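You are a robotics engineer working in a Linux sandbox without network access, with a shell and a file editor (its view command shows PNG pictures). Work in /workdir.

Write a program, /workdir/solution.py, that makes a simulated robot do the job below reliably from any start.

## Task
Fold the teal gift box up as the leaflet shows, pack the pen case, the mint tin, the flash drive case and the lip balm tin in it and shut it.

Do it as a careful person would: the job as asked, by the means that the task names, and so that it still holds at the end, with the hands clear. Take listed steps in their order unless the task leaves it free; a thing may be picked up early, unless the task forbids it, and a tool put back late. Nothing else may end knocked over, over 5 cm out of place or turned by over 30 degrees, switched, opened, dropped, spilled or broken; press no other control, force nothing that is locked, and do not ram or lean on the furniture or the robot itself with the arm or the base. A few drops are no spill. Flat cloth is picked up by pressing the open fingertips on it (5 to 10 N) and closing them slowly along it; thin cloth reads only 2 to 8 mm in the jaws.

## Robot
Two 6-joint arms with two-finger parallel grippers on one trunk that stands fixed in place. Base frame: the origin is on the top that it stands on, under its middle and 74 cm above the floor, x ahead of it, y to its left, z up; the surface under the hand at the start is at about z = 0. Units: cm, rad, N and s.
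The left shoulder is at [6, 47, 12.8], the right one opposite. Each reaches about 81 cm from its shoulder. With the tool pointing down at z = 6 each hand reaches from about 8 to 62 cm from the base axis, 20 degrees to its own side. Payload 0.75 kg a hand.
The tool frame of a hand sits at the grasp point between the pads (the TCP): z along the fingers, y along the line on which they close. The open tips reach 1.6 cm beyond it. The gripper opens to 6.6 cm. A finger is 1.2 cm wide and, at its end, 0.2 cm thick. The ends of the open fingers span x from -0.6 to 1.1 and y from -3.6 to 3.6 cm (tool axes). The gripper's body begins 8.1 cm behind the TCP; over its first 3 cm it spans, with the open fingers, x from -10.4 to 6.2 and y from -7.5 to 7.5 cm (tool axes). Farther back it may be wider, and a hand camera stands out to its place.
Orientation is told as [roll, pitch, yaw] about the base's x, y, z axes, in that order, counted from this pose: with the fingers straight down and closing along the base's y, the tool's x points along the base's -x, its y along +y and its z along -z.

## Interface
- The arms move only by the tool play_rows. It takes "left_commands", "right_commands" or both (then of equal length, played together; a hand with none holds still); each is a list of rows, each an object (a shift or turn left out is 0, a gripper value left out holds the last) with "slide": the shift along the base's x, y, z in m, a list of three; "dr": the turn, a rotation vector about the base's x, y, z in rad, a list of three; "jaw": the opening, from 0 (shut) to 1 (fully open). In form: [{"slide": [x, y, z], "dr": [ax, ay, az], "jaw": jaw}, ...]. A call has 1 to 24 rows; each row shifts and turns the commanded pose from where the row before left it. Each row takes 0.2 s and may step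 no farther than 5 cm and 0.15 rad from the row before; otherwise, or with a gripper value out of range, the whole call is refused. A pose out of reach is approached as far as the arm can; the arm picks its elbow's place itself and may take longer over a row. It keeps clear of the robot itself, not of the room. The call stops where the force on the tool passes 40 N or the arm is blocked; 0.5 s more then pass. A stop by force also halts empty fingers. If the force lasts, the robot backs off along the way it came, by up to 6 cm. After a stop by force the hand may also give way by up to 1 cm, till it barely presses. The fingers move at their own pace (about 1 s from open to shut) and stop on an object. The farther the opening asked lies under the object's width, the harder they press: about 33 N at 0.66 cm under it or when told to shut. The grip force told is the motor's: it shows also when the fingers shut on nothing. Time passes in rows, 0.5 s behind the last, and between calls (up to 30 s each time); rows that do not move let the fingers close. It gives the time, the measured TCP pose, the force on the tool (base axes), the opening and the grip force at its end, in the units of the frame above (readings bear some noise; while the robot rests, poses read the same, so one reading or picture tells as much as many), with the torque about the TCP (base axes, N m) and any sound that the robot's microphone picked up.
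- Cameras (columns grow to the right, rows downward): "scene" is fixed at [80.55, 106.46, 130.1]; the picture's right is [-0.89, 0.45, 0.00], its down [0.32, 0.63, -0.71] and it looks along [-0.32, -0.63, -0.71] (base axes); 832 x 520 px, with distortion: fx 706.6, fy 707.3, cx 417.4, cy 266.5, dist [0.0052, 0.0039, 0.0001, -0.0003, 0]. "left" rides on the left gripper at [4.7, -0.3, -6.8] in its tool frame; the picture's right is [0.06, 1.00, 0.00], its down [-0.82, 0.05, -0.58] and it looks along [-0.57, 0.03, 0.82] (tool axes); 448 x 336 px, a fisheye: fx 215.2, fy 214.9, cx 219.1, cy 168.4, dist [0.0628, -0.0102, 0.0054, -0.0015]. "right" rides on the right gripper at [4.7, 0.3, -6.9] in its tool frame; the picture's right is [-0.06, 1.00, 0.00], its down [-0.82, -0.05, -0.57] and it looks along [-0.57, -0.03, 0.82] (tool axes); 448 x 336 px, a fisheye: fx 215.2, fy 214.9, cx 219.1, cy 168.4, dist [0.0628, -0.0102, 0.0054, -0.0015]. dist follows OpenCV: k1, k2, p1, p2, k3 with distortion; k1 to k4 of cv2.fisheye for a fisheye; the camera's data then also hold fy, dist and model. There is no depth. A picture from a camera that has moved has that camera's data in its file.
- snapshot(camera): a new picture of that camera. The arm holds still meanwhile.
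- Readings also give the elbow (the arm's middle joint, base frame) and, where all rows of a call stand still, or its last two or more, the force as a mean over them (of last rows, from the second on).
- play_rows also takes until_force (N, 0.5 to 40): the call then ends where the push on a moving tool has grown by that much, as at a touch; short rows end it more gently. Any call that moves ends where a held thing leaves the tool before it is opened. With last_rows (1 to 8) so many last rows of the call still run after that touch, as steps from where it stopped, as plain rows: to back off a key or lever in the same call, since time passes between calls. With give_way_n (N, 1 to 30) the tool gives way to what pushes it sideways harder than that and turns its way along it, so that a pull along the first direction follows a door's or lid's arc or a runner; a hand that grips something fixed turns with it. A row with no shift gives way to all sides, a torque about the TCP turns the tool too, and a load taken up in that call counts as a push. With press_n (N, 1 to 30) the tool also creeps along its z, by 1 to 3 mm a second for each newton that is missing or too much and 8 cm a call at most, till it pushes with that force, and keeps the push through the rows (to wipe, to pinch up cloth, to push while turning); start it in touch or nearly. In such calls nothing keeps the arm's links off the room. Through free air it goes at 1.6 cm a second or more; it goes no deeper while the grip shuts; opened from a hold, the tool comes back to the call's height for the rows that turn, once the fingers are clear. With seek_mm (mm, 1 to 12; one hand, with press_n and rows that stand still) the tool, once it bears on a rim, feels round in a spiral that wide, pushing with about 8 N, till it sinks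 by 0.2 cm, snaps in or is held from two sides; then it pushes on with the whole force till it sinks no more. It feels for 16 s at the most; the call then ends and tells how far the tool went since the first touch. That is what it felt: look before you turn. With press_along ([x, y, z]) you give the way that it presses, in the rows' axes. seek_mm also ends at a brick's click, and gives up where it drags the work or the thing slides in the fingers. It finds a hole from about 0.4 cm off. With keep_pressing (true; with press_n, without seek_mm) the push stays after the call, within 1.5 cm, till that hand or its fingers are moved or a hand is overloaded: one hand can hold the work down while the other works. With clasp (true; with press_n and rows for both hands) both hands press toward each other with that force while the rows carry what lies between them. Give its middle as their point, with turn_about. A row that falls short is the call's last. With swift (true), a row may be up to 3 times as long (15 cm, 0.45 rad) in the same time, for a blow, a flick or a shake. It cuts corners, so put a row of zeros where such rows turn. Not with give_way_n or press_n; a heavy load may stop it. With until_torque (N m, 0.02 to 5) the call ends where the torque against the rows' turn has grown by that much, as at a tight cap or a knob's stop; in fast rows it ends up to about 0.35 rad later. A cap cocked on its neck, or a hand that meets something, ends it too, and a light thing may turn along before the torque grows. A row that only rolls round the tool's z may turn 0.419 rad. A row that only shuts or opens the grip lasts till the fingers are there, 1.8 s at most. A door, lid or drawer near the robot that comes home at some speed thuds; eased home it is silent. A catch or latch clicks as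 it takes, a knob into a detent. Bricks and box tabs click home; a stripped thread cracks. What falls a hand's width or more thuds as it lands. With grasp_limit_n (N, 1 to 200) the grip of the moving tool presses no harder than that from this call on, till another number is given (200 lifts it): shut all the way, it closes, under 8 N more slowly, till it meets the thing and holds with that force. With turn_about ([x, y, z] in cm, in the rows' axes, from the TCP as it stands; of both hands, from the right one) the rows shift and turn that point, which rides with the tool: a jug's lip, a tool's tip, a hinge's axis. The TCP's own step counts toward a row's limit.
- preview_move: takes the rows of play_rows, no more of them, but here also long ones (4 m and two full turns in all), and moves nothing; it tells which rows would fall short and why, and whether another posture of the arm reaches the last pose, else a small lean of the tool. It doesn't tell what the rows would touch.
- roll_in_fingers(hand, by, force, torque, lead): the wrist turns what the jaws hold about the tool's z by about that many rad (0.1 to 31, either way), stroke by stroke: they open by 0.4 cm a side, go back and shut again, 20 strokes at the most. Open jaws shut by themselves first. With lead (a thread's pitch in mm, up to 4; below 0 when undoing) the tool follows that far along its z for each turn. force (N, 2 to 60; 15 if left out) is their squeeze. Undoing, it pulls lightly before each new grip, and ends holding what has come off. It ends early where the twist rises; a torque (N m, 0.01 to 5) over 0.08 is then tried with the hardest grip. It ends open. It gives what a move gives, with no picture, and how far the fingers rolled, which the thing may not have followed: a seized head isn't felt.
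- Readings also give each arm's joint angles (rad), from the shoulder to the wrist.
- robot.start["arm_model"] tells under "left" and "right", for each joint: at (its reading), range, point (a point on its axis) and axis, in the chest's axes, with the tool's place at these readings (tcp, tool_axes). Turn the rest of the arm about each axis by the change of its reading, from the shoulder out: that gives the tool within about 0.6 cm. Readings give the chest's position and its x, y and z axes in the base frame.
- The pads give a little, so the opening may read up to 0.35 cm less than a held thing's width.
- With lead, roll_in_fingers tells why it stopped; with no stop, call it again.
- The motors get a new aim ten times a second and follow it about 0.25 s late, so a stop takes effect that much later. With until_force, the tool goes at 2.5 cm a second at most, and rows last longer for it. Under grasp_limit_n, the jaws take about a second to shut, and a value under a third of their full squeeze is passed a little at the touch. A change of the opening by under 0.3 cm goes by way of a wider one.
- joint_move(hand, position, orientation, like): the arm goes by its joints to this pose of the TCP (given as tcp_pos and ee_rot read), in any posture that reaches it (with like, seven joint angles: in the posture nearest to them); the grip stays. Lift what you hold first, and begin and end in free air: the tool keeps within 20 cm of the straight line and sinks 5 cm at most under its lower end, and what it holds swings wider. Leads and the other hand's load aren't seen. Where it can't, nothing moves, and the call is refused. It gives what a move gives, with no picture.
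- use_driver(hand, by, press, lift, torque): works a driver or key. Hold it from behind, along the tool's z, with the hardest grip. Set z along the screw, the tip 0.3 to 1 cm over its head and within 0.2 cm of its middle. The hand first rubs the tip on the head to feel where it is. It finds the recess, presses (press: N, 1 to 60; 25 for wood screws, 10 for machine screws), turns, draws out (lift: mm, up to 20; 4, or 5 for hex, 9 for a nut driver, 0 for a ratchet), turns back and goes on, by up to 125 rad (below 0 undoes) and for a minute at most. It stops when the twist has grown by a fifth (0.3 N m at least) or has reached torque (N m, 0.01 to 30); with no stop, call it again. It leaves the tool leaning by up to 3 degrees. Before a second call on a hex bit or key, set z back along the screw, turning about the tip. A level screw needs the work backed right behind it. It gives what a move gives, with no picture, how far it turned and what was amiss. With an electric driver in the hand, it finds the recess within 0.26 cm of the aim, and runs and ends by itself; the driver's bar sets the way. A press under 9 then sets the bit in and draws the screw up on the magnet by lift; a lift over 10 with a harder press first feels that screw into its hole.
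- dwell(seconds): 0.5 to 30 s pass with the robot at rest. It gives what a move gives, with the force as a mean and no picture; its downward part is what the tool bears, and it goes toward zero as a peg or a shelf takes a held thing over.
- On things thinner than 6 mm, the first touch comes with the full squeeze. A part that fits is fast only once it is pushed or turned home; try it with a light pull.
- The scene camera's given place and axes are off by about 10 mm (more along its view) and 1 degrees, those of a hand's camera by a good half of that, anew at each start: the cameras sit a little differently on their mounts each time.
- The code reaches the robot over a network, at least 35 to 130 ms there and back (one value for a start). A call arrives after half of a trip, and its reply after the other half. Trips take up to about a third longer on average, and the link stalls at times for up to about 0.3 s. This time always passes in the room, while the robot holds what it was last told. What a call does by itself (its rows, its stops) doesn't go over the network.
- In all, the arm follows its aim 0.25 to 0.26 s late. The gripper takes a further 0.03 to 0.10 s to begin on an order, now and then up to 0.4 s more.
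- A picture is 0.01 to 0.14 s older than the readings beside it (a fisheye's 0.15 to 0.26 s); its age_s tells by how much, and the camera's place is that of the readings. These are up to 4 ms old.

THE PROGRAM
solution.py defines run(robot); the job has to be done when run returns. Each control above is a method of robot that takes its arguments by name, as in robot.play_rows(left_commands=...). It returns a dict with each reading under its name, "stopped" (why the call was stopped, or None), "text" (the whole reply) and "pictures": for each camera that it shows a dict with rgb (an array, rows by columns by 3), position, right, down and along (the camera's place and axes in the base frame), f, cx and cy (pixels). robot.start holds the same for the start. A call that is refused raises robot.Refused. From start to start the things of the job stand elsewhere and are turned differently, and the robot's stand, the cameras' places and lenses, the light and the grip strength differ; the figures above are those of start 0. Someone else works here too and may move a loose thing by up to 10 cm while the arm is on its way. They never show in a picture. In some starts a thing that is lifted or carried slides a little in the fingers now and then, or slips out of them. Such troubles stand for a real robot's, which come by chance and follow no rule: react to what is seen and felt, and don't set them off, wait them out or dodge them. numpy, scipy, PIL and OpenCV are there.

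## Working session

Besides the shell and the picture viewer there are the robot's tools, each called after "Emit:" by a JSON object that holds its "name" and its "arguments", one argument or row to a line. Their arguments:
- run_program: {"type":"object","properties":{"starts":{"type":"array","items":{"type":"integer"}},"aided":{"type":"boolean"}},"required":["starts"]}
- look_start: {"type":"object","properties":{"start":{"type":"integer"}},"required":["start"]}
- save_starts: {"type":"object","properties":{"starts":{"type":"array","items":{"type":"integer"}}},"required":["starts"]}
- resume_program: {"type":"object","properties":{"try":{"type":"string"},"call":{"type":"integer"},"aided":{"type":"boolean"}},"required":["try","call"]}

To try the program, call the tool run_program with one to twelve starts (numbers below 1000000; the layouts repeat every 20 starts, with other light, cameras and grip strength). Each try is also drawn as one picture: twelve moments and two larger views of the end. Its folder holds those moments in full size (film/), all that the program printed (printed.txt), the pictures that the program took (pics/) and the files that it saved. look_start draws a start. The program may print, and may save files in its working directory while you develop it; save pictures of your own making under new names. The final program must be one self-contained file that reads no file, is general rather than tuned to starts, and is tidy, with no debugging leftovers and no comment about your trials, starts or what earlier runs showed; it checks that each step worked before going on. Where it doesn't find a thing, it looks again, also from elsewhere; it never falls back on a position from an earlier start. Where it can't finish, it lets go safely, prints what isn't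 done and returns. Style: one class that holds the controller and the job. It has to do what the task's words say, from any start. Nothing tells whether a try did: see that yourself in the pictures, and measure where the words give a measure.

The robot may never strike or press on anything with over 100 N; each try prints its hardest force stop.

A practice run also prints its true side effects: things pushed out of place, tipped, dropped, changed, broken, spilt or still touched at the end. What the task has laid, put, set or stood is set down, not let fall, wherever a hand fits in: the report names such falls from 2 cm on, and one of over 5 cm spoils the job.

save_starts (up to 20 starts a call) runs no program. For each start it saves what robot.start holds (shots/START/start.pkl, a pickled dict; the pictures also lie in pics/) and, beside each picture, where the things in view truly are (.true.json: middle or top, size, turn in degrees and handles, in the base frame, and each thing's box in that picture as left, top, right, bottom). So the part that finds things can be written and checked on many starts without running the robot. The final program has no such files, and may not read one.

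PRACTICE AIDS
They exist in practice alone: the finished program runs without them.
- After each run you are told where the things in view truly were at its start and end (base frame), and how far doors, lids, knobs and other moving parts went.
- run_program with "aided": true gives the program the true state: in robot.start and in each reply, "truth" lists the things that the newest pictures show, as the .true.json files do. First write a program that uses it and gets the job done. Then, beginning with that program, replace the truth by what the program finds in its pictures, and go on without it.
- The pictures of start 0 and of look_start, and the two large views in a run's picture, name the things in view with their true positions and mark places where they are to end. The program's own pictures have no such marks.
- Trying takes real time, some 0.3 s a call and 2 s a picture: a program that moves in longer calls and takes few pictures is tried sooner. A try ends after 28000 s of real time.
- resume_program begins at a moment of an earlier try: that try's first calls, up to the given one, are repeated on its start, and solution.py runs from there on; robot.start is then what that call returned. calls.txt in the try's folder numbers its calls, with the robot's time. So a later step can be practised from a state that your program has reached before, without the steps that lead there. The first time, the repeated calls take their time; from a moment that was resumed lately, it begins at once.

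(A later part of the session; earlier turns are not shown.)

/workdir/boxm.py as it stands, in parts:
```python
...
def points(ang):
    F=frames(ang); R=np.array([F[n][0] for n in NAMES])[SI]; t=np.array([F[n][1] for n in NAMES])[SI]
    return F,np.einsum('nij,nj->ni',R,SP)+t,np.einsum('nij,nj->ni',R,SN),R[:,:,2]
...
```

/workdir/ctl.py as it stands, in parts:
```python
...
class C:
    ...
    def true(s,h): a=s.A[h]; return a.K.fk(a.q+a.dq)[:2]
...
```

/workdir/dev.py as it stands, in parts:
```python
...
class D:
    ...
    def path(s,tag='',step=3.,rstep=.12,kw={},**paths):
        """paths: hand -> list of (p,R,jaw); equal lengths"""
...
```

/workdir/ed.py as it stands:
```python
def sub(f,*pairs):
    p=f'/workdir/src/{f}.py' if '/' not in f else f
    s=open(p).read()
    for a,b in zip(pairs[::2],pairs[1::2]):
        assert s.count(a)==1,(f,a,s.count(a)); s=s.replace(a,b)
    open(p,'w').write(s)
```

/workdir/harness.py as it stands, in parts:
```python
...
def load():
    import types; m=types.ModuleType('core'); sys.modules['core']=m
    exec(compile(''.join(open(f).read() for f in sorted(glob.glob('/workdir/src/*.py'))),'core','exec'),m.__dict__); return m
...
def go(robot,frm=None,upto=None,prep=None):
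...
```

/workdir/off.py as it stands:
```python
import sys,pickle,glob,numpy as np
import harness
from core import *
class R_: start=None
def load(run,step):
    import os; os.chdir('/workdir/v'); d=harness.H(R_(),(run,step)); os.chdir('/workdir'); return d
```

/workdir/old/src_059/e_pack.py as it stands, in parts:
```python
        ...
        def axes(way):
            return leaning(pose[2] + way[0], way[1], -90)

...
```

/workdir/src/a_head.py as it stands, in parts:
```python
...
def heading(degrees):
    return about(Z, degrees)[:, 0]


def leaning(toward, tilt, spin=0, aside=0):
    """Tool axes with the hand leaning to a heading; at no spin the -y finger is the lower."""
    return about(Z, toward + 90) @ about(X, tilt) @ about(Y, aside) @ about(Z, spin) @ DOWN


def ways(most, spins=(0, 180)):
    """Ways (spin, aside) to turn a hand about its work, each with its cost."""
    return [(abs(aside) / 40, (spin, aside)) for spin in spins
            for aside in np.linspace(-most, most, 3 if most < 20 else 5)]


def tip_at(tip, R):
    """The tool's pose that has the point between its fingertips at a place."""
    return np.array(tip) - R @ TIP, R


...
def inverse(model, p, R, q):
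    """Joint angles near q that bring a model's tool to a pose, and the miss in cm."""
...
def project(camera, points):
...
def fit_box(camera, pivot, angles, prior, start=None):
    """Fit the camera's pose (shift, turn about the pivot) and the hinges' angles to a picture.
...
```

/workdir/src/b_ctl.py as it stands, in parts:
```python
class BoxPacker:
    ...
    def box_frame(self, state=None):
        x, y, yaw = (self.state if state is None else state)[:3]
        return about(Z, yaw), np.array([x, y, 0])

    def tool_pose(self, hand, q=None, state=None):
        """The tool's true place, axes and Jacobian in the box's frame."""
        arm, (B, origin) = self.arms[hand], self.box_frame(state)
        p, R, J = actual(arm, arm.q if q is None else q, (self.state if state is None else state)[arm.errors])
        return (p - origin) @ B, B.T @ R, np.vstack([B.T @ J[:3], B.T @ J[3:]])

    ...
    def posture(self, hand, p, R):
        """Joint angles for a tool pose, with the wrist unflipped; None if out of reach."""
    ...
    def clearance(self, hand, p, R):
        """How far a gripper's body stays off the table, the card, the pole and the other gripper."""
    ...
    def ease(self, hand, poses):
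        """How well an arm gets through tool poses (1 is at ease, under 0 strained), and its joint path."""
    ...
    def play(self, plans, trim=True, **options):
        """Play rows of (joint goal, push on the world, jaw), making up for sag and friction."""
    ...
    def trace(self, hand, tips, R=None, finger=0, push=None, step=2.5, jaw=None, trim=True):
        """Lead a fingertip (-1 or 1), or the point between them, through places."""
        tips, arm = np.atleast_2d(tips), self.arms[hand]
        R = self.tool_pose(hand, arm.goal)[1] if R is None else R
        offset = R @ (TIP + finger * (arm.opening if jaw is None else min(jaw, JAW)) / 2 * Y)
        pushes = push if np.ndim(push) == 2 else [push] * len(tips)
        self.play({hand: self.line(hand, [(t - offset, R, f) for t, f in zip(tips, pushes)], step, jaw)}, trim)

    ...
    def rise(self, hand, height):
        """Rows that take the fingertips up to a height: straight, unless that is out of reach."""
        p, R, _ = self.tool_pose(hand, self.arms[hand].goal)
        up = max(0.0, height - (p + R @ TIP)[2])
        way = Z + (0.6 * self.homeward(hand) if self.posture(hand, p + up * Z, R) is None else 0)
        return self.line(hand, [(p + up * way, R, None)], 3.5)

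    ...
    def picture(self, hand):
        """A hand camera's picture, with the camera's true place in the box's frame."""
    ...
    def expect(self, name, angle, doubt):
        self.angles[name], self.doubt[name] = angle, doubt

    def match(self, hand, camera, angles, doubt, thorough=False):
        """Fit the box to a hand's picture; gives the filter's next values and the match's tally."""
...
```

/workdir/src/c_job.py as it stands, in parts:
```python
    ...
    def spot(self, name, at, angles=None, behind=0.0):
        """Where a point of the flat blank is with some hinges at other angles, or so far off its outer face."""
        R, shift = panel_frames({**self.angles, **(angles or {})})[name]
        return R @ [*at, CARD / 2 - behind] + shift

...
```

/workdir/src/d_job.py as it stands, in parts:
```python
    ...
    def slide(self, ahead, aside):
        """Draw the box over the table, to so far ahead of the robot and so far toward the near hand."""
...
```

View /workdir/v/m.png

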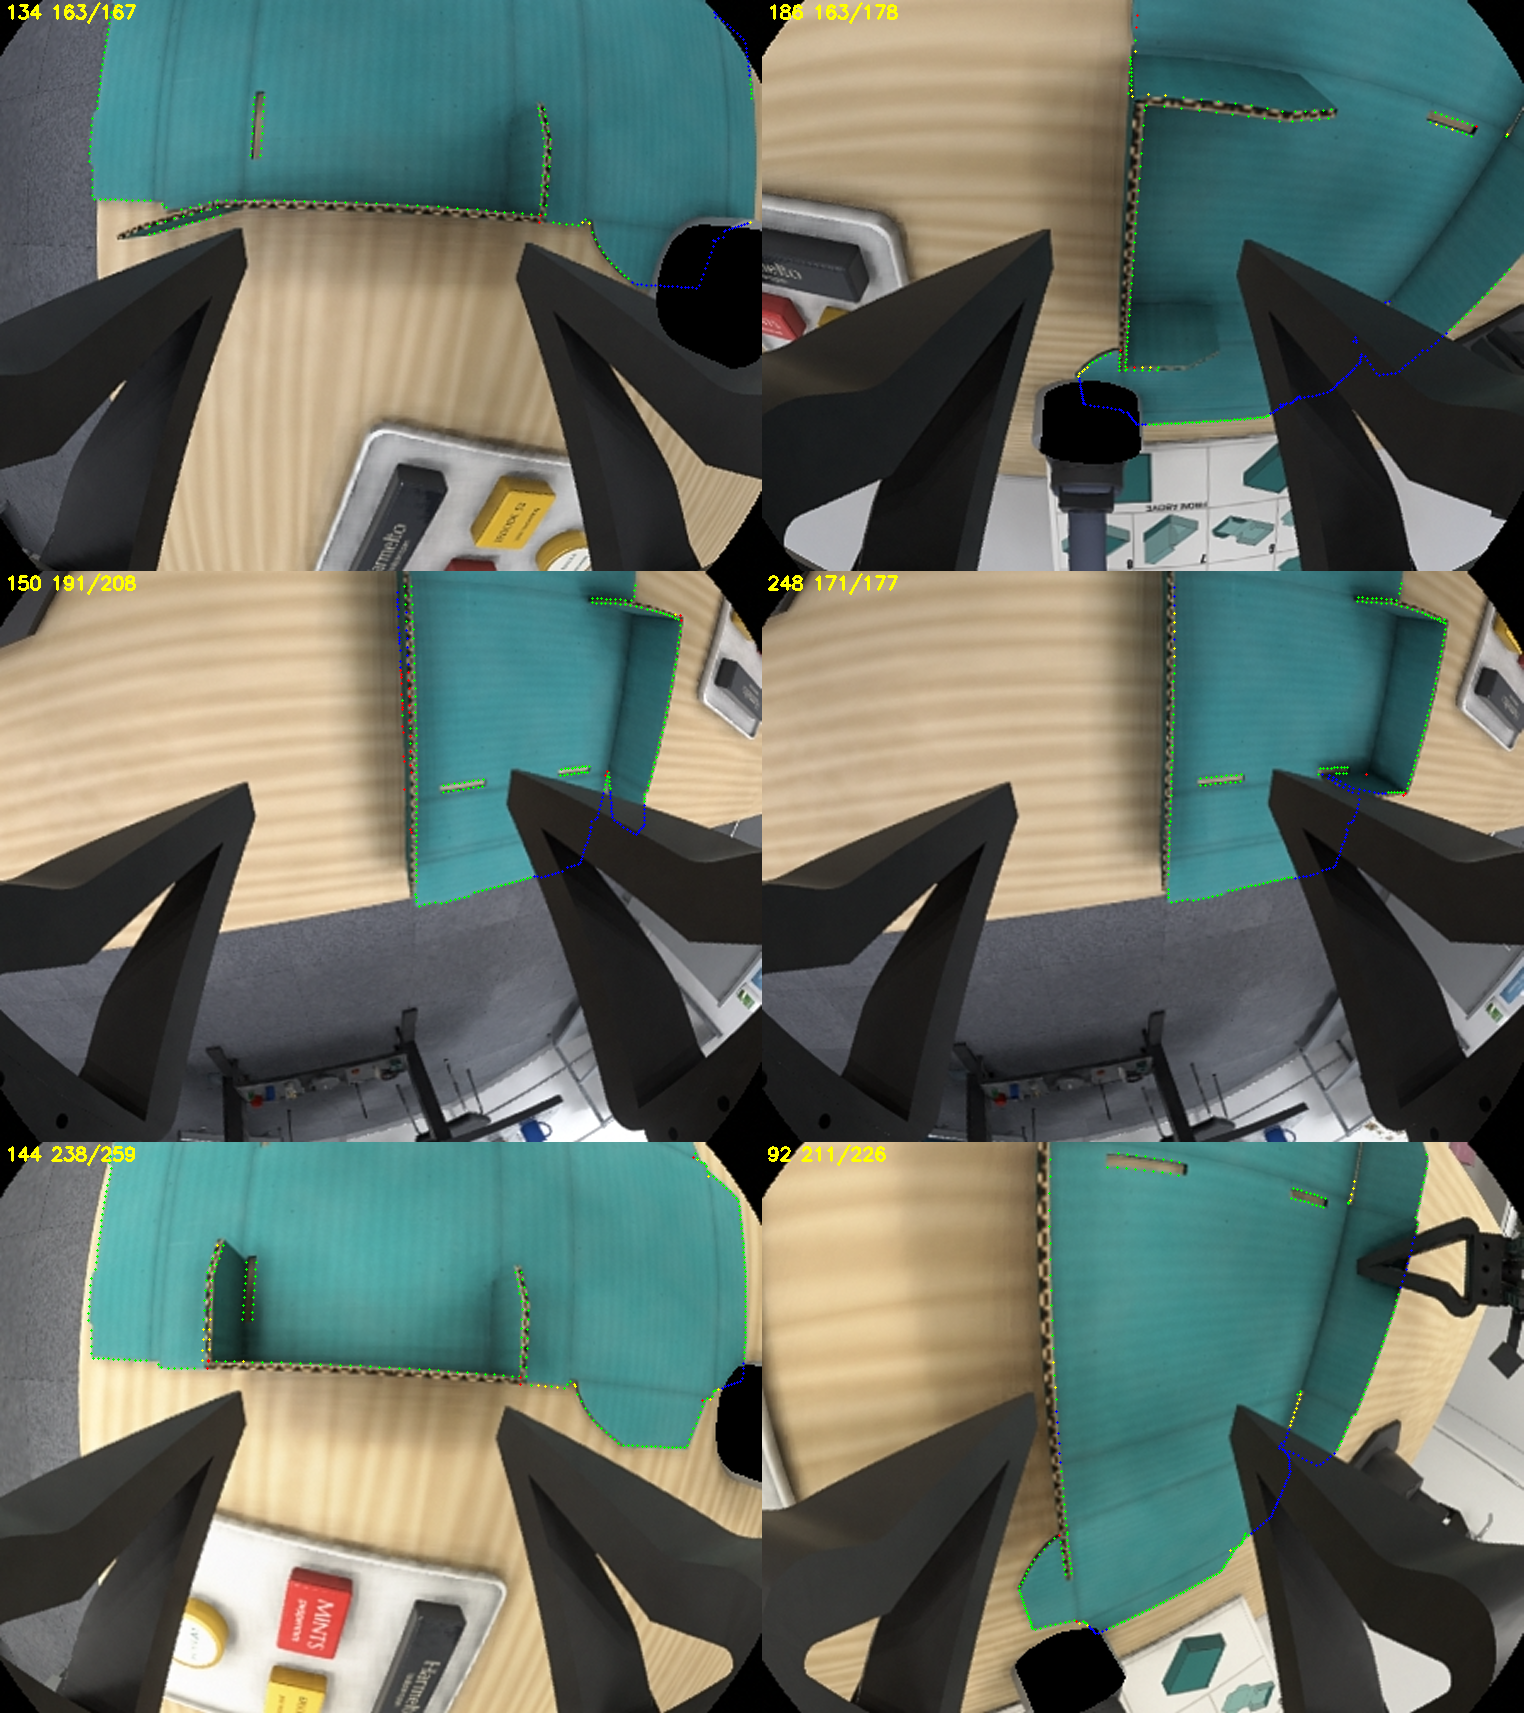

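```bash
cd /workdir && python3 - <<'E'
from ed import sub
sub('b_ctl','''        fits = [fit_box(camera, pivot, angles, prior)]
        if thorough and fits[0][3].sum() < 0.88 * fits[0][2].sum():
            fits += [fit_box(camera, pivot, angles, prior, np.r_[fits[0][0][:6] + np.r_[0.4 * way, 0, 0, 0], np.zeros(len(NAMES))])
                     for way in (X, -X, Y, -Y)]
''','''        x, _, in_view, matched = first = fit_box(camera, pivot, angles, prior)
        nudges = (X, -X, Y, -Y) if thorough and matched.sum() < 0.9 * in_view.sum() else ()
        starts = [np.r_[x[:3] + 0.4 * way, x[3:6], 0 * x[6:]] for way in nudges]
        fits = [first] + [fit_box(camera, pivot, angles, prior, start) for start in starts]
''',
'found = self.match(hand, camera, self.angles, self.doubt)','found = self.match(hand, camera, self.angles, self.doubt, thorough=True)',
'''        camera, before = self.picture(hand), self.state
''','''        plain, before = self.picture(hand), self.state
        camera = self.without_pole(plain)
''',
'''        return self.view(hand, camera["rgb"])

    def view''','''        return self.view(hand, camera["rgb"])

    def without_pole(self, camera):
        """The picture with the foot of the robot's pole, which may hide card, painted black like its other parts."""
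        (B, origin), rgb = self.box_frame(), camera["rgb"].copy()
        foot = np.array([4.4 * heading(a) + z * Z for a in range(0, 360, 20) for z in (0, 5)])
        cv2.fillConvexPoly(rgb, cv2.convexHull(project(camera, (foot - origin) @ B).astype(np.int32)), 0)
        return dict(camera, rgb=rgb)

    def view''',
'''            self.expect(name, found.angles[name], found.doubt[name])
        return self.view(hand, camera["rgb"])''','''            self.expect(name, found.angles[name], found.doubt[name])
        return self.view(hand, plain["rgb"])''')
E
python3 - <<'E'
import json,glob
for s in range(20):
    f=glob.glob(f'/workdir/shots/{s}/**/*scene*.true.json',recursive=True)
    if not f: print(s,'none'); continue
    T=json.load(open(f[0])); T=T if isinstance(T,list) else T.get('things',T)
    o={t['name']:t for t in T}
    t=o.get('gift tray'); print(s,o['teal gift box']['centre'],t and (t['centre'],t['yaw'],t['size']))
E
cat v/reach.py
```

```text
0 [30.0, -12.0, 0.2] ([20.5, 26.5, 0.6], -22.0, [18.0, 24.0, 1.2])
1 [30.0, -17.0, 0.2] ([19.7, 24.6, 0.6], 51.0, [18.0, 24.0, 1.2])
2 [20.0, -17.0, 0.2] ([12.5, 20.9, 0.6], -103.0, [18.0, 24.0, 1.2])
3 [20.0, -17.0, 0.2] ([16.0, 26.0, 0.6], -126.0, [18.0, 24.0, 1.2])
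4 [20.0, -17.0, 0.2] ([18.4, 24.8, 0.6], -115.0, [18.0, 24.0, 1.2])
5 [20.0, -17.0, 0.2] ([21.3, 21.0, 0.6], -25.0, [18.0, 24.0, 1.2])
6 [20.0, -17.0, 0.2] ([15.7, 20.9, 0.6], -73.0, [18.0, 24.0, 1.2])
7 [20.0, -17.0, 0.2] ([17.8, 22.1, 0.6], -97.0, [18.0, 24.0, 1.2])
8 [20.0, -12.0, 0.2] ([24.3, 24.0, 0.6], 10.0, [18.0, 24.0, 1.2])
9 [20.0, -17.0, 0.2] ([13.9, 23.8, 0.6], 13.0, [18.0, 24.0, 1.2])
10 [30.0, -17.0, 0.2] ([34.3, 19.3, 0.6], 82.0, [18.0, 24.0, 1.2])
11 [30.0, -17.0, 0.2] ([32.5, 14.9, 0.6], 96.0, [18.0, 24.0, 1.2])
12 [20.0, -17.0, 0.2] ([16.5, 25.2, 0.6], 153.0, [18.0, 24.0, 1.2])
13 [25.0, -12.0, 0.2] ([28.9, 26.6, 0.6], -118.0, [18.0, 24.0, 1.2])
14 [25.0, -12.0, 0.2] None
15 [20.0, -17.0, 0.2] ([18.9, 23.0, 0.6], 142.0, [18.0, 24.0, 1.2])
16 [25.0, -17.0, 0.2] ([19.5, 26.5, 0.6], -19.0, [18.0, 24.0, 1.2])
17 [10.0, 17.0, 0.2] ([17.8, -20.2, 0.6], -3.0, [18.0, 24.0, 1.2])
18 [25.0, -12.0, 0.2] ([26.7, 27.9, 0.6], 57.0, [18.0, 24.0, 1.2])
19 [20.0, -17.0, 0.2] ([20.9, 20.9, 0.6], 136.0, [18.0, 24.0, 1.2])
import sys; sys.path.insert(0,'/workdir')
from off import *
d=load('062_start10','ears_far')
d.state[3:]=0; d.state[2]=0
far0=d.arms['left'].q.copy(); 
for h in d.arms: d.arms[h].q=d.posture(h,*tip_at((0,40 if h=='left' else -20,30),leaning(0,0)))
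def best(h,opts,f): 
    r=max((d.ease(h,f(o))[0]-c,o) for c,o in opts); return f'{r[0]:5.2f}'
for x in (21.5,26.5,31.5):
  for y in (-7,-9,-11,-13,-15):
    d.state[:2]=x,y; o=[]
    for h,s in (('left','+'),('right','-')):
        d.angles.update({'side+':90,'side-':90})
        for e in('back','front'):
            name=f'{e} ear{s}'; hinge=PANELS[name][1][0]; at=(hinge+3.7*np.sign(hinge),12.6 if s=='+' else -12.6)
            o.append(best(h,ways(24),lambda way:[d.astride(name,at,way,above=6)]+[d.astride(name,at,way,{name:a}) for a in np.linspace(-12,158,5)]))
        at=(0,11.6 if s=='+' else -11.6); d.angles['side'+s]=73 if s=='-' else 90
        o.append(best(h,ways(15),lambda way:[d.astride('side'+s,at,way,above=a) for a in (6,0)]))
    print(x,y,o)
```

```bash
cd /workdir && python3 - <<'E'
from off import *
d=load('064_start10','mint'); print(d.state[:3], d.state[d.arms['left'].errors].round(3))
R=leaning(90,24,-90)
for err in (1,0):
  d.state[3:]*=err
  for xy in (d.state[:2].copy(),(29,-8),(30,-7),(31.5,-8.5),(30,-6)):
    d.state[:2]=xy; o=[]
    for tip in ((1.2,-5,1),(1.2,-5,3),(1.2,-2,6.5),(1.2,-5.4,8.5)):
        q=d.posture('left',*tip_at(tip,R)); o.append(None if q is None else round(q[2],2))
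    # shut
    d.angles.update({'back':38}); e=[]
    for v in (1.5,0.5):
        tip=d.spot('lid',(-25.2,v))-(1.7,0,2.8)
        e.append([round(d.ease('right',[(tip-leaning(0,0,180,a)@(TIP-JAW/2*Y),leaning(0,0,180,a))])[0],2) for a in (-12,0,12)])
    print(err,np.round(xy,1),o,e)
E
```

```text
[30.11 -8.92 -1.95] [-0.01 -0.01  0.01  0.    0.02 -0.01 -0.01  0.24  0.11  0.   -0.    0.   -0.    0.    0.  ]
1 [30.1 -8.9] [np.float64(0.72), np.float64(0.68), np.float64(0.89), np.float64(0.4)] [[-9, -9, -9], [-9, -9, -9]]
1 [29 -8] [np.float64(0.86), np.float64(0.83), np.float64(1.01), np.float64(0.65)] [[-9, -9, -9], [-9, -9, -9]]
1 [30 -7] [np.float64(0.91), np.float64(0.88), np.float64(1.04), np.float64(0.71)] [[-9, -9, -9], [-9, -9, -9]]
1 [31.5 -8.5] [np.float64(0.69), np.float64(0.65), np.float64(0.86), np.float64(0.31)] [[-9, -9, -9], [-9, -9, -9]]
1 [30 -6] [np.float64(0.98), np.float64(0.96), np.float64(1.1), np.float64(0.81)] [[-9, -9, -9], [-9, -9, -9]]
0 [30. -6.] [np.float64(1.01), np.float64(0.98), np.float64(1.13), np.float64(0.83)] [[-9, -9, -9], [-9, -9, -9]]
0 [29 -8] [np.float64(0.89), np.float64(0.86), np.float64(1.03), np.float64(0.68)] [[-9, -9, -9], [-9, -9, -9]]
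0 [30 -7] [np.float64(0.93), np.float64(0.9), np.float64(1.06), np.float64(0.74)] [[-9, -9, -9], [-9, -9, -9]]
0 [31.5 -8.5] [np.float64(0.72), np.float64(0.68), np.float64(0.89), np.float64(0.38)] [[-9, -9, -9], [-9, -9, -9]]
0 [30 -6] [np.float64(1.01), np.float64(0.98), np.float64(1.13), np.float64(0.83)] [[-9, -9, -9], [-9, -9, -9]]
```

```bash
cd /workdir && grep -A12 "===== shut" runs/060_start0/log.txt | cut -c1-150; python3 - <<'E'
from off import *
d=load('064_start10','mint')
d.state[:2]=29,-8
d.angles.update({'back':38}); print(d.angles['lid'],d.arms['right'].limits)
for v in (1.5,):
    tip=d.spot('lid',(-25.2,v))-(1.7,0,2.8); print(tip)
    for sp in (0,180):
      R=leaning(0,0,sp,0); p=tip-R@(TIP-JAW/2*Y)
      arm=d.arms['right']; B,origin=d.box_frame()
      wrist = B @ (p - 20 * R[:, 2]) + origin - arm.points[1]
      waist, x_axis, way = np.arctan2(wrist[1], wrist[0]), B @ R[:, 0], arm.axes[0, 2]
      seed = np.array([way * waist, 0.3, 1.6, 0, 1.2, way * (waist - np.arctan2(-x_axis[1], -x_axis[0]))])
      print(sp,inverse(lambda q: d.tool_pose('right', q), p, R, seed),d.posture('right',p,R),R[:,0])
E
```

```text
594 ===== shut 1026.4
595 choose 1.0 (90, 48, -90)
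598 look l  189/199 d [ 0.05  0.13 -0.06]  
599 hold_rim l e[ 0.2 -0.   0.5] F[0 0 4] box[31.4, -8.3, 0.2, 89.0, 0]
600 shut l e[-0.  -0.  -0.1] F[ 3  1 19] 
600 rim [4.03 8.67 5.03] [-0.  -0.  -0.1] [ 3.  1. 19.] 3.97 
601 choose -0.32 (0, np.float64(0.0))
605 shut  lid=50 box[31.4, -8.3, 0.2, 90.0, 0]
605 half [-0.2  0.1  0.1] [-6. -7. -1.] 6.58 
606 choose 0.65 (135, 30, -90)
610 stop_behind  box[31.6, -8.2, 0.2, 89.0, 0]
612 look l  77/111 d [-0.78  0.09 -0.  ]  ['be+', 'back']
613 stop_behind  be-=90 back=90
0.7375272768666716 [[-3.05  3.05]
 [-1.82  1.22]
 [ 0.03  3.11]
 [-3.05  3.05]
 [-1.83  2.2 ]
 [-3.05  3.05]]
[-22.97   1.5    8.6 ]
0 (array([ 1.66,  0.27,  1.65, -0.06,  1.22,  0.11]), np.float64(0.00013593364496771192)) [ 1.66  0.27  1.65 -0.06  1.22  0.11] [-0. -1.  0.]
180 (array([ 1.5 ,  0.24,  1.7 , -0.05,  1.19,  3.09]), np.float64(0.0002083864657061408)) None [0. 1. 0.]
```

```bash
cd /workdir && ls old; grep -n -A42 "def shut" old/src_059/*.py | cut -d- -f3- | cut -c1-170 | head -60; grep -h "choose" runs/05[0-9]*/log.txt | tail -5; for r in runs/05* runs/06*; do awk '/===== shut/{p=1} p&&/choose/{print FILENAME,$0}' $r/log.txt 2>/dev/null | sed -n 2p; done
```

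```text
src_059
src_064
old/src_059/d_job.py:221:    def shut(self):
        N, F = self.near, self.far
        self.hold_rim()
        v = 1.5

        def behind(back, lid):
            """Where the rear fingertip pushes the lid."""
            angles = {"back": back, "lid": lid}
            if back + lid < 90:
                return self.spot("lid", (-25.2, v), angles) - (0.2, 0, 2.8)
            return self.spot("lid", (-22.4, v), angles, 0.2)

        def pose(tip, tilt, way):
            R = leaning(0, tilt, *way)
            return tip - R @ (TIP - (1 if way[0] else -1) * JAW / 2 * Y), R

        stages = [(b, 0, 0) for b in np.linspace(self.angles["back"], 90, 7)] + [(90, a, 0) for a in (10, 20, 30, 40, 50)]
        way = self.choose(N, [(abs(aside) / 40, (spin, aside)) for spin in (0, 180) for aside in (0, -12, 12)],
                          lambda way: [pose(behind(b, a), t, way) for b, a, t in stages[::3] + [(90, 70, 25), (90, 90, 0)]])
        st = SimpleNamespace(out=X, axes=lambda tilt: leaning(0, tilt, *way))
        p, R = pose(behind(self.angles["back"], self.angles["lid"]) - 1.5 * X, 0, way)
        self.fly(N, p + R @ TIP, R, JAW, 21)
        self.play({N: self.line(N, [(*pose(behind(b, a), t, way), None) for b, a, t in stages], 1.2)}, False)
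        self.rec(N, 'half')
        self.trace(F, [self.tip(F) + (0, 0.3, 1.5), self.tip(F) + (0, 5, 5)], step=1); self.rec(F, 'off')
        self.play({N: self.line(N, [(*pose(behind(90, a), 0, way), -2 * Z) for a in (53, 56)], 1.2)}, False)
        self.angles.update(back=90, lid=56)
        at = self.spot("lid", (-12.9, v), behind=0.2)
        lean = self.choose(F, [(abs(tilt - 30) / 30, (toward, tilt, -90)) for toward in (115, 135) for tilt in (22, 30, 38)],
                           lambda lean: [(at + z * Z - leaning(*lean) @ TIP, leaning(*lean)) for z in (4, 0)])
        R = leaning(*lean)
        self.fly(F, (-10, 14, 10), R, 0, 10)
        self.trace(F, [at + (-2, 0, 3), at + 1.2 * Z], R)
        self.shot('scene')
        self.trace(F, [at + z * Z for z in (0.6, 0.2, -0.2)], R, step=0.5, trim=False)
        self.rec(F, 'hinge', self.tip(F) - at)
        self.hold_here(F)
        self.play({F: [(self.arms[F].goal, f * np.array([0.15, 0, -1]), None) for f in (8, 16)]})
        self.rec(F, 'hinge', self.tip(F) - at)

        def pinch(lid, outer, push):
            self.play({N: self.spanning(N, st, [(outer, behind(90, lid))], push)}, False)
            self.rec(N, lid, self.reading[N + '_finger_force'], self.tip(F) - at)
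21 choose 1.0 (270, 24)
44 choose 1.0 (270, 24)
21 choose 1.0 (270, 24)
46 choose 1.0 (90, 24)
21 choose 0.3 (270, 24)
runs/053_start0/log.txt 459 choose 0.7 (-90, 12)
runs/054_start0/log.txt 459 choose 0.7 (-90, 12)
runs/055_start0/log.txt 459 choose -0.33 (180, 0)
runs/056_start0/log.txt 440 choose 0.31 (180, 0)
runs/057_start0/log.txt 440 choose 0.31 (180, 0)
runs/058_start0/log.txt 440 choose 0.32 (180, 0)
runs/060_start0/log.txt 601 choose -0.32 (0, np.float64(0.0))
```

```bash
cd /workdir && python3 - <<'E'
from ed import sub
sub('d_job','''            return tip - R @ (TIP - JAW / 2 * Y), R

        def pinch''','''            return tip - R @ (TIP + JAW / 2 * Y), R

        def pinch''','ways(12, [180]), lambda way: [pose(tip, 0, way)','ways(12, [0]), lambda way: [pose(tip, 0, way)')
sub('e_pack','place=(1.2, -5.4)','place=(1.2, -5.2)') if 0 else None
sub('a_head','place=(1.2, -5.4)','place=(1.2, -5.2)')
sub('e_pack','''        self.trace(far, [(*at[:2], z) for z in (3, 9)], R, step=1.5)

''','''        self.trace(far, (*at[:2], 3), R, step=1.5)
        self.play({far: self.rise(far, 7)})

''',
'''[(u, at[1], 8.5), (u, at[1], 7), (u, at[1], at[2] + 1.6), at + 1.2 * Z], R, step=1, trim=False)''',
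'''[(u, max(at[1], -2.5), 7.5), (u, at[1], 4.5), (u, at[1], at[2] + 1.6), at + 1.2 * Z], R,
                   step=1, trim=False)''',
'''self.fly(far, (max(gift.place[0], -3.4), gift.place[1] + shift, 10)''','''self.fly(far, (max(gift.place[0], -3.4), max(gift.place[1], 0) + shift, 10)''',
'''            if np.linalg.norm(abs(self.state[:2]) - (29, 8)) > 4:
                self.slide(29, 8)''','''            if np.linalg.norm(abs(self.state[:2]) - (29.5, 7.5)) > 3:
                self.slide(29.5, 7.5)''')
E
python3 - <<'E'
from off import *
d=load('060_start0','shut'); d.passes=lambda *a:True
for xy in ((29.5,-7.5),(28,-7),(31,-9),(29.5,-6)):
    d.state[:2]=xy; v=1.5
    d.arms['left'].q=d.posture('left',*tip_at((3.9,8.7,4.9),leaning(90,48,-90)))
    def behind(back, lid):
        if back + lid < 90: return d.spot("lid", (-25.2, v), {"back": back, "lid": lid}) - (0.2, 0, 2.8)
        return d.spot("lid", (-22.4, v), {"back": back, "lid": lid}, 0.2)
    def pose(tip, tilt, way):
        R = leaning(0, tilt, *way); return tip - R @ (TIP + JAW / 2 * Y), R
    tips = [behind(back, 0) for back in np.linspace(d.angles["back"], 90, 7)]
    tips = [tips[0] - 1.5 * X, *tips, *(behind(90, lid) for lid in np.linspace(0, 52, 6))]
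    for a in (-12,0,12):
        P=[pose(t,0,(0,a)) for t in tips[::3]]+[pose(behind(90, 70), 25, (0,a)), pose(behind(90, 90), 0, (0,a))]
        print(xy,a,[round(d.ease('right',[p])[0],2) for p in P],[round(d.clearance('right',*p),1) for p in P])
E
```

```text
(29.5, -7.5) -12 [np.float64(-0.1), 1.0, 1.0, 1.0, 1.0, 1.0, np.float64(-0.27)] [np.float64(0.5), np.float64(5.1), np.float64(9.7), np.float64(8.2), np.float64(6.1), np.float64(2.3), np.float64(0.3)]
(29.5, -7.5) 0 [np.float64(-0.66), 1.0, 1.0, 1.0, 1.0, np.float64(-0.55), np.float64(-1.2)] [np.float64(-0.3), np.float64(4.0), np.float64(7.5), np.float64(5.6), np.float64(3.3), np.float64(-0.1), np.float64(-1.1)]
(29.5, -7.5) 12 [np.float64(-1.82), 1.0, 1.0, np.float64(0.95), np.float64(-0.08), -9, np.float64(-1.47)] [np.float64(-2.0), np.float64(3.4), np.float64(5.6), np.float64(2.9), np.float64(0.6), np.float64(-1.3), np.float64(-1.5)]
(28, -7) -12 [np.float64(-0.1), 1.0, 1.0, 1.0, 1.0, 1.0, np.float64(-0.27)] [np.float64(0.5), np.float64(3.6), np.float64(9.7), np.float64(8.2), np.float64(6.1), np.float64(2.3), np.float64(0.3)]
(28, -7) 0 [np.float64(-1.3), 1.0, 1.0, 1.0, 1.0, np.float64(-0.55), np.float64(-1.2)] [np.float64(-1.3), np.float64(2.5), np.float64(7.5), np.float64(5.6), np.float64(3.3), np.float64(-0.1), np.float64(-1.1)]
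(28, -7) 12 [np.float64(-2.87), np.float64(0.78), 1.0, np.float64(0.97), np.float64(-0.08), -9, np.float64(-1.47)] [np.float64(-3.6), np.float64(1.9), np.float64(5.6), np.float64(2.9), np.float64(0.6), np.float64(-1.3), np.float64(-1.5)]
(31, -9) -12 [np.float64(-0.1), 1.0, 1.0, 1.0, 1.0, 1.0, np.float64(-0.27)] [np.float64(0.5), np.float64(6.1), np.float64(9.7), np.float64(8.2), np.float64(6.1), np.float64(2.3), np.float64(0.3)]
(31, -9) 0 [np.float64(-0.02), 1.0, 1.0, 1.0, 1.0, np.float64(-0.55), np.float64(-1.2)] [np.float64(0.7), np.float64(6.1), np.float64(7.5), np.float64(5.6), np.float64(3.3), np.float64(-0.1), np.float64(-1.1)]
(31, -9) 12 [np.float64(-0.47), 1.0, 1.0, 1.0, np.float64(-0.08), -9, np.float64(-1.47)] [np.float64(-0.0), np.float64(5.1), np.float64(5.6), np.float64(2.9), np.float64(0.6), np.float64(-1.3), np.float64(-1.5)]
(29.5, -6) -12 [np.float64(-0.34), 1.0, 1.0, 1.0, 1.0, np.float64(0.97), np.float64(-0.27)] [np.float64(0.2), np.float64(4.3), np.float64(9.7), np.float64(8.2), np.float64(6.1), np.float64(2.3), np.float64(0.3)]
(29.5, -6) 0 [np.float64(-1.46), 1.0, 1.0, 1.0, 1.0, np.float64(-0.55), np.float64(-1.2)] [np.float64(-1.5), np.float64(3.5), np.float64(7.5), np.float64(5.6), np.float64(3.3), np.float64(-0.1), np.float64(-1.1)]
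(29.5, -6) 12 [np.float64(-1.88), 1.0, np.float64(1.0), np.float64(0.75), np.float64(-0.08), -9, np.float64(-1.47)] [np.float64(-2.1), np.float64(3.4), np.float64(5.6), np.float64(2.9), np.float64(0.6), np.float64(-1.3), np.float64(-1.5)]
```

```bash
cd /workdir && python3 - <<'E'
from ed import sub
sub('d_job','''lambda way: [pose(tip, 0, way) for tip in tips[::3]]
                          + [pose(behind(90, 70), 25, way), pose(behind(90, 90), 0, way)])''','''lambda way: [pose(tip, 0, way) for tip in tips[::3]])''')
sub('b_ctl','np.linalg.norm(around, axis=1).min() - 4,','(np.linalg.norm(around, axis=1) - np.where(body[:, 2] < 14, 4, 2.8)).min(),')
E
python3 -c "import harness"; cat > solution.py <<'E'
import sys; sys.path.insert(0,'/workdir')
import harness
def run(robot): harness.go(robot)
E
```

```text
(no output)
```

Emit:
{"name": "run_program", "arguments": {
  "starts": [2,13],
  "aided": true
}}

```text
start 2: the program ran to its end; ended at 1818 s after 1051 calls; force stops 0; side effects: none; picture: runs/065_start2/film.png
truly, at the start (base frame, cm): teal gift box middle [20.0, -17.0, 0.2], turned 90.0 degrees; pen case middle [20.3, 19.2, 1.4], turned -103.0 degrees; teal gift box inside top [19.8, -17.0, 0.3], turned 90.0 degrees; mint tin middle [13.9, 25.0, 1.3], turned -103.0 degrees; flash drive case middle [12.0, 16.6, 1.4], turned -103.0 degrees; lip balm tin middle [5.5, 22.5, 1.4], turned -103.0 degrees; teal gift box right front ear middle [29.7, -5.0, 0.2], turned to -0.0 degrees (shut 90.0, open 0.0); teal gift box inner wall middle [34.8, -17.0, 0.2], turned to 0.0 degrees (shut 90.0, open 0.0); teal gift box wall top middle [32.2, -17.0, 0.2], turned to -0.0 degrees (shut 90.0, open 0.0); teal gift box front wall middle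 [29.5, -17.0, 0.2], turned to -0.0 degrees (shut 90.0, open 0.0); teal gift box right side middle [20.0, -5.0, 0.2], turned to 0.0 degrees (shut 90.0, open 0.0); teal gift box left front ear middle [29.7, -29.0, 0.2], turned to -0.0 degrees (shut 90.0, open 0.0); teal gift box right back ear middle [10.5, -5.0, 0.2], turned to 0.0 degrees (shut 90.0, open 0.0); teal gift box back wall middle [10.4, -17.0, 0.2], turned to -0.0 degrees (shut 90.0, open 0.0); teal gift box left side middle [20.0, -29.0, 0.2], turned to 0.0 degrees (shut 90.0, open 0.0); gift tray middle [12.5, 20.9, 0.6], turned -103.0 degrees
truly, at the end (base frame, cm): teal gift box middle [31.6, -9.9, 0.2], turned 106.0 degrees; pen case middle [26.6, -10.9, 1.3], turned 106.0 degrees; teal gift box inside top [31.4, -9.9, 0.3], turned 106.0 degrees; mint tin middle [34.0, -14.8, 1.2], turned -163.0 degrees; flash drive case middle [32.6, -9.9, 1.3], turned -164.0 degrees; lip balm tin middle [31.4, -4.8, 1.3], turned -10.0 degrees; teal gift box left lid wing middle [24.7, -21.3, 10.7], turned to 95.2 degrees (shut 90.0, open 0.0); teal gift box lid flap middle [21.0, -12.9, 17.8], turned to 65.1 degrees (shut 90.0, open 0.0); teal gift box left side middle [34.3, -19.1, 2.5], turned to 91.0 degrees (shut 90.0, open 0.0); teal gift box left back ear middle [26.9, -18.5, 2.5], turned to 87.6 degrees (shut 90.0, open 0.0); teal gift box lid middle [20.6, -13.1, 10.1], turned to 34.1 degrees (shut 90.0, open 0.0); gift tray middle [12.5, 20.9, 0.6], turned -103.0 degrees; teal gift box back wall middle [23.1, -12.3, 1.9], turned to 46.5 degrees (shut 90.0, open 0.0); teal gift box wall top middle [38.2, -7.9, 4.9], turned to 79.7 degrees (shut 90.0, open 0.0); teal gift box inner wall middle [37.8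, -8.0, 2.7], turned to 99.3 degrees (shut 90.0, open 0.0); teal gift box front wall middle [38.5, -7.8, 2.5], turned to 89.5 degrees (shut 90.0, open 0.0)
truly, parts that move: teal gift box right front ear turns from 90 (shut) to 0 (open) degrees: -0 at the start, -35.7 to 155.9 on the way, 89.8 at the end; teal gift box inner wall turns from 90 (shut) to 0 (open) degrees: 0 at the start, 0 to 137.2 on the way, 99.3 at the end; teal gift box wall top turns from 90 (shut) to 0 (open) degrees: -0 at the start, -0.3 to 82.4 on the way, 79.7 at the end; teal gift box front wall turns from 90 (shut) to 0 (open) degrees: -0 at the start, -0.3 to 90.7 on the way, 89.5 at the end; teal gift box right side turns from 90 (shut) to 0 (open) degrees: 0 at the start, 0 to 150.5 on the way, 88.6 at the end; teal gift box left front ear turns from 90 (shut) to 0 (open) degrees: -0 at the start, -68.4 to 155.1 on the way, 89.6 at the end; teal gift box right back ear turns from 90 (shut) to 0 (open) degrees: 0 at the start, -36.2 to 155.6 on the way, 89.9 at the end; teal gift box back wall turns from 90 (shut) to 0 (open) degrees: -0 at the start, -0.6 to 90.5 on the way, 46.5 at the end
Trying to turn in the far ears: the right hand cannot reach its work.
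Trying to fold the lid's far wing: the wing+ does not come up.
Trying to shut the box: the right hand cannot reach its place.
Trying to shut the box: the left hand's camera does not show the box as expected.
Trying to shut the box: the left hand's camera does not show the box as expected.
Trying to shut the box: the right hand's camera does not show the box as expected.
Not done: shut the box.

start 13: the program ran to its end; ended at 1846 s after 1120 calls; force stops 0; side effects: none; picture: runs/065_start13/film.png
truly, at the start (base frame, cm): teal gift box middle [25.0, -12.0, 0.2], turned 90.0 degrees; pen case middle [35.9, 22.8, 1.4], turned -118.0 degrees; teal gift box inside top [24.8, -12.0, 0.3], turned 90.0 degrees; mint tin middle [31.3, 30.2, 1.3], turned -118.0 degrees; flash drive case middle [27.3, 22.6, 1.4], turned -118.0 degrees; lip balm tin middle [22.5, 30.0, 1.4], turned -118.0 degrees; teal gift box right front ear middle [34.7, 0.0, 0.2], turned to -0.0 degrees (shut 90.0, open 0.0); teal gift box front wall middle [34.5, -12.0, 0.2], turned to -0.0 degrees (shut 90.0, open 0.0); teal gift box wall top middle [37.2, -12.0, 0.2], turned to -0.0 degrees (shut 90.0, open 0.0); teal gift box inner wall middle [39.8, -12.0, 0.2], turned to 0.0 degrees (shut 90.0, open 0.0); teal gift box right side middle [25.0, 0.0, 0.2], turned to 0.0 degrees (shut 90.0, open 0.0); teal gift box left front ear middle [34.7, -24.0, 0.2], turned to -0.0 degrees (shut 90.0, open 0.0); teal gift box right back ear middle [15.5, 0.0, 0.2], turned to 0.0 degrees (shut 90.0, open 0.0); teal gift box back wall middle [15.4, -12.0, 0.2], turned to -0.0 degrees (shut 90.0, open 0.0); teal gift box left side middle [25.0, -24.0, 0.2], turned to 0.0 degrees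 (shut 90.0, open 0.0); gift tray middle [28.9, 26.6, 0.6], turned -118.0 degrees
truly, at the end (base frame, cm): teal gift box middle [32.8, -10.6, 0.2], turned 105.0 degrees; pen case middle [27.9, -11.6, 1.3], turned -76.0 degrees; teal gift box inside top [32.6, -10.7, 0.3], turned 105.0 degrees; mint tin middle [35.0, -15.4, 1.2], turned 16.0 degrees; flash drive case middle [33.9, -10.5, 1.3], turned 17.0 degrees; lip balm tin middle [32.6, -5.2, 1.3], turned -22.0 degrees; teal gift box left lid wing middle [26.1, -21.8, 10.8], turned to 94.7 degrees (shut 90.0, open 0.0); gift tray middle [28.9, 26.6, 0.6], turned -118.0 degrees; teal gift box lid flap middle [23.0, -13.3, 17.9], turned to 64.3 degrees (shut 90.0, open 0.0); teal gift box left side middle [35.3, -19.9, 2.5], turned to 91.0 degrees (shut 90.0, open 0.0); teal gift box left back ear middle [27.9, -19.2, 2.4], turned to 87.7 degrees (shut 90.0, open 0.0); teal gift box lid middle [22.1, -13.5, 10.3], turned to 35.8 degrees (shut 90.0, open 0.0); teal gift box back wall middle [24.3, -12.9, 1.9], turned to 47.8 degrees (shut 90.0, open 0.0); teal gift box wall top middle [39.4, -8.8, 4.9], turned to 76.9 degrees (shut 90.0, open 0.0); teal gift box inner wall middle [39.0, -8.9, 2.7], turned to 102.0 degrees (shut 90.0, open 0.0); teal gift box front wall middle [39.7, -8.8, 2.5], turned to 89.6 degrees (shut 90.0, open 0.0)
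truly, parts that move: teal gift box right front ear turns from 90 (shut) to 0 (open) degrees: -0 at the start, -31.4 to 155 on the way, 89.8 at the end; teal gift box front wall turns from 90 (shut) to 0 (open) degrees: -0 at the start, -0.3 to 90.7 on the way, 89.6 at the end; teal gift box wall top turns from 90 (shut) to 0 (open) degrees: -0 at the start, -0.6 to 79.7 on the way, 76.9 at the end; teal gift box inner wall turns from 90 (shut) to 0 (open) degrees: 0 at the start, 0 to 138.7 on the way, 102 at the end; teal gift box right side turns from 90 (shut) to 0 (open) degrees: 0 at the start, 0 to 149.4 on the way, 88.5 at the end; teal gift box left front ear turns from 90 (shut) to 0 (open) degrees: -0 at the start, -52.6 to 155.8 on the way, 89.6 at the end; teal gift box right back ear turns from 90 (shut) to 0 (open) degrees: 0 at the start, -32 to 154 on the way, 90 at the end; teal gift box back wall turns from 90 (shut) to 0 (open) degrees: -0 at the start, -0.7 to 90.5 on the way, 47.8 at the end
Trying to fold the lid's far wing: the wing+ does not come up.
Trying to pack the lip balm tin: the lip balm tin slipped from the fingers.
Trying to pack the lip balm tin: the lip balm tin slipped from the fingers.
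Trying to shut the box: the right hand cannot reach its place.
Trying to shut the box: the left hand's camera does not show the box as expected.
Trying to shut the box: the left hand's camera does not show the box as expected.
The box is folded, packed and shut.
```

```bash
cd /workdir && ./Q 2
```

```text
## runs/065_start13: find_blank@0/0 sides@15/19 ears_far@78/167 ears_near@159/312 front@224/443 roll@284/561 wing_near@351/670 wing_far@417/778 flap@681/1203 raise_lid@708/1259 pen@731/1303 mint@799/1389 flash@844/1444 lip@881/1491 shut@998/1635 end@1119/1846 
8 look r BAD 75/209 d [-1.3   0.54  0.16]  ['base', 'top', 'front', 's-', 'fe-', 'inner', 'be+']
347   TXT ['heard: click, click']
575 TROUBLE the wing+ does not come up
591 look r BAD 46/245 d [-0.69 -3.36  0.12]  ['be-', 'base', 's+', 'front', 's-', 'back', 'be+']
903 TROUBLE the lip balm tin slipped from the fingers
919 look r BAD 47/260 d [-1.46 -2.98  0.05]  ['be-', 'base', 's+', 'top', 'front', 's-', 'back', 'be+']
944 TROUBLE the lip balm tin slipped from the fingers
960 look r BAD 45/261 d [-1.47 -2.85  0.07]  ['be-', 'base', 's+', 'top', 'front', 's-', 'back', 'be+']
1022 TROUBLE the right hand cannot reach its place
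1037 look r BAD 67/252 d [ 1.21 -2.71 -0.02] back=107~4(49) lid=63~4(35) flap=89~6(64) ['base', 's+', 'w+', 'lid', 'front', 's-', 'back']
1057 look l BAD 37/138 d [ 1.92  1.77 -0.02] lid=50~6(36) flap=93~8(64) ['base', 'w+', 'lid', 's-', 'back']
1057 look l BAD 46/133 d [ 0.82  1.29 -0.01] lid=50~6(36) flap=93~8(64) ['back', 'base', 's+']
1057 TROUBLE the left hand's camera does not show the box as expected
1073 look r BAD 63/273 d [ 0.31 -2.92 -0.  ] back=105~4(48) lid=65~5(36) flap=93~10(64) ['base', 's+', 'w+', 'lid', 'front', 's-', 'back']
## runs/065_start2: find_blank@0/0 sides@15/17 ears_far@91/188 ears_near@194/365 front@260/500 roll@319/619 wing_near@381/722 wing_far@430/813 flap@701/1252 raise_lid@729/1309 pen@752/1354 mint@806/1435 flash@845/1494 lip@884/1559 shut@922/1602 end@1050/1817 
107 TROUBLE the right hand cannot reach its work
377   TXT ['heard: click, click']
589 TROUBLE the wing+ does not come up
947 TROUBLE the right hand cannot reach its place
982 look l BAD 44/131 d [-1.85  1.12  0.01] lid=59~5(34) ['s+', 'back', 's-', 'base']
982 look l BAD 0/0 d [0. 0. 0.]  
982 TROUBLE the left hand's camera does not show the box as expected
1018 look l BAD 35/140 d [-2.06  0.71 -0.08] lid=49~6(34) ['s+', 'back', 's-', 'base']
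1018 look l BAD 0/0 d [0. 0. 0.]  
1018 TROUBLE the left hand's camera does not show the box as expected
1022   TXT ["left hand out of reach, approached as far as the arm can: row 2 (row 2: the arm would meet the robot's body; short by 1.0 cm and 0.0 rad)"]
1034 look r BAD 35/193 d [ 2.55 -1.79  0.01] back=5~8(50) lid=52~10(36) ['front', 'be+', 'base', 's+', 'top', 's-']
1034 look r BAD 32/194 d [-0.91 -0.01  0.01] back=5~8(50) lid=50~10(36) ['front', 'be+', 'base', 's+', 'top', 's-']
1034 TROUBLE the right hand's camera does not show the box as expected
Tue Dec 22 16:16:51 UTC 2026
```

```bash
cd /workdir; awk '$1>=922 && $1<=985' runs/065_start2/log.txt | grep -v " touch . e" | grep -v "wait $" | cut -c1-170; echo; awk '$1>=998 && $1<=1025' runs/065_start13/log.txt | grep -v "wait $" | cut -c1-170
```

```text
922 look l  87/87 d [-0.13 -0.07 -0.01]  
922 see lip  0.67 [1.2 4.8 0. ] err [ 0.5 -0.  26.2] off [-0.2 -0.4]
922 ===== shut 1602.8
923 choose 0.28 (90, 48, -90)
924 hold_rim l e[-0.1 -0.4  0.1] F[ 2 -3  2] 
926 look l  184/192 d [ 0.09  0.17 -0.08]  
927 hold_rim l e[-0.  -0.   0.5] F[0 0 2] 
928 shut l e[ 0. -0. -0.] F[ 4 -3 16] 
928 rim [3.89 8.66 5.04] [ 0. -0. -0.] [ 4. -4. 16.] 3.99 
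929 choose -0.13 (0, np.float64(0.0))
933 shut  be+=90 back=90 lid=50
933 half [-0.3  0.2  0.1] [-8. -4.  0.] 6.62 
934 choose 0.58 (120, 38, -90)
935 stop_behind  box[30.0, -8.7, 0.2, 103.0, 0]
941 look l  68/71 d [-0.35 -0.23 -0.02] lid=51~5(50) 
942 stop_behind l e[-0.2 -0.3  0.4] F[ 1 -2  3] be-=90
944 shut  lid=57 box[30.4, -8.5, 0.2, 102.0, 0]
944 58 [-0.1  0.  -0.3] [3. 2. 4.] 5.4 
945 shut  lid=62 flap=79
945 60 [-0.1  0.  -0.2] [-6. -6. -1.] 4.92 
946 shut  back=89 lid=63 flap=98
946 62 [-0.2  0.  -0.2] [-8. -8. -0.] 4.33 
947 shut  lid=65 flap=110
947 65 [-0.3  0.1 -0. ] [-3. -3.  0.] 3.96 
947 TROUBLE the right hand cannot reach its place
950 attempt   back=90 be-=89 lid=46 flap=65 box[30.6, -8.6, 0.2, 101.0, 0]
951 withdraw  back=75
953 withdraw  back=65 lid=41
955 locate  back=49 be-=88 lid=34
962 look r  285/306 d [ 0.16  0.27 -0.01] back=101~2(49) lid=78~2(34) flap=71~8(65) 
964 look l  372/433 d [-0.2   0.37  0.1 ]  
965 choose 0.44 (90, 48, -90)
968 look l  256/308 d [ 0.16 -0.1  -0.04]  
969 hold_rim l e[ 0.  -0.1  0.5] F[-2  3  7] 
970 shut l e[ 0.  0. -0.] F[ 3 -3 20] 
970 rim [3.92 8.66 5.05] [ 0.  0. -0.] [ 2. -3. 20.] 3.93 
971 choose -0.66 (0, np.float64(-12.0))
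974 half [-0.1  0.   0. ] [-1.  1. -4.] 6.6 
975 choose 0.66 (150, 30, -90)
980 stop_behind  box[31.2, -9.7, 0.1, 106.0, 0]
982 look l BAD 44/131 d [-1.85  1.12  0.01] lid=59~5(34) ['s+', 'back', 's-', 'base']
982 look l BAD 0/0 d [0. 0. 0.]  
982 TROUBLE the left hand's camera does not show the box as expected

998 look l  80/80 d [-0.52 -0.26  0.01]  
998 see lip  0.7 [1.1 5.1 0. ] err [-0.  -0.1 36.6] off [-0.3 -0.1]
998 ===== shut 1635.3
999 choose 0.64 (90, 48, -90)
1002 look l  185/195 d [ 0.03  0.06 -0.04]  
1003 hold_rim l e[ 0.  -0.1  0.4] F[0 0 4] 
1004 shut l e[-0.   0.1 -0. ] F[ 5 -3 15] 
1004 rim [3.93 8.69 5.  ] [-0.   0.1 -0. ] [ 5. -4. 15.] 3.93 
1005 choose -0.2 (0, np.float64(0.0))
1008 shut  back=90 lid=50
1008 half [-0.1  0.   0. ] [-8. -8. -2.] 6.6 
1009 choose 0.74 (135, 38, -90)
1010 stop_behind  box[31.2, -7.9, 0.2, 97.0, 0]
1016 look l  67/75 d [-0.33 -0.2  -0.06]  ['s-']
1017 stop_behind  be-=90
1019 shut  lid=56 box[31.7, -7.8, 0.2, 96.0, 0]
1019 58 [-0. -0. -0.] [8. 9. 4.] 5.24 
1020 shut  back=90 lid=61 flap=82
1020 60 [-0.2  0.  -0.2] [-9. -9. -1.] 4.85 
1021 shut  back=88 lid=64 flap=97 box[31.5, -7.9, 0.2, 96.0, 0]
1021 62 [-0.2  0.  -0.2] [ -9. -10.  -1.] 4.18 
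1022 shut  back=86 lid=68 flap=107
1022 65 [-0.3  0.2 -0.1] [ 0. -2.  3.] 3.81 
1022 TROUBLE the right hand cannot reach its place
1025 attempt   back=89 be-=89 lid=48 flap=64 box[31.8, -8.0, 0.2, 95.0, 0]
```

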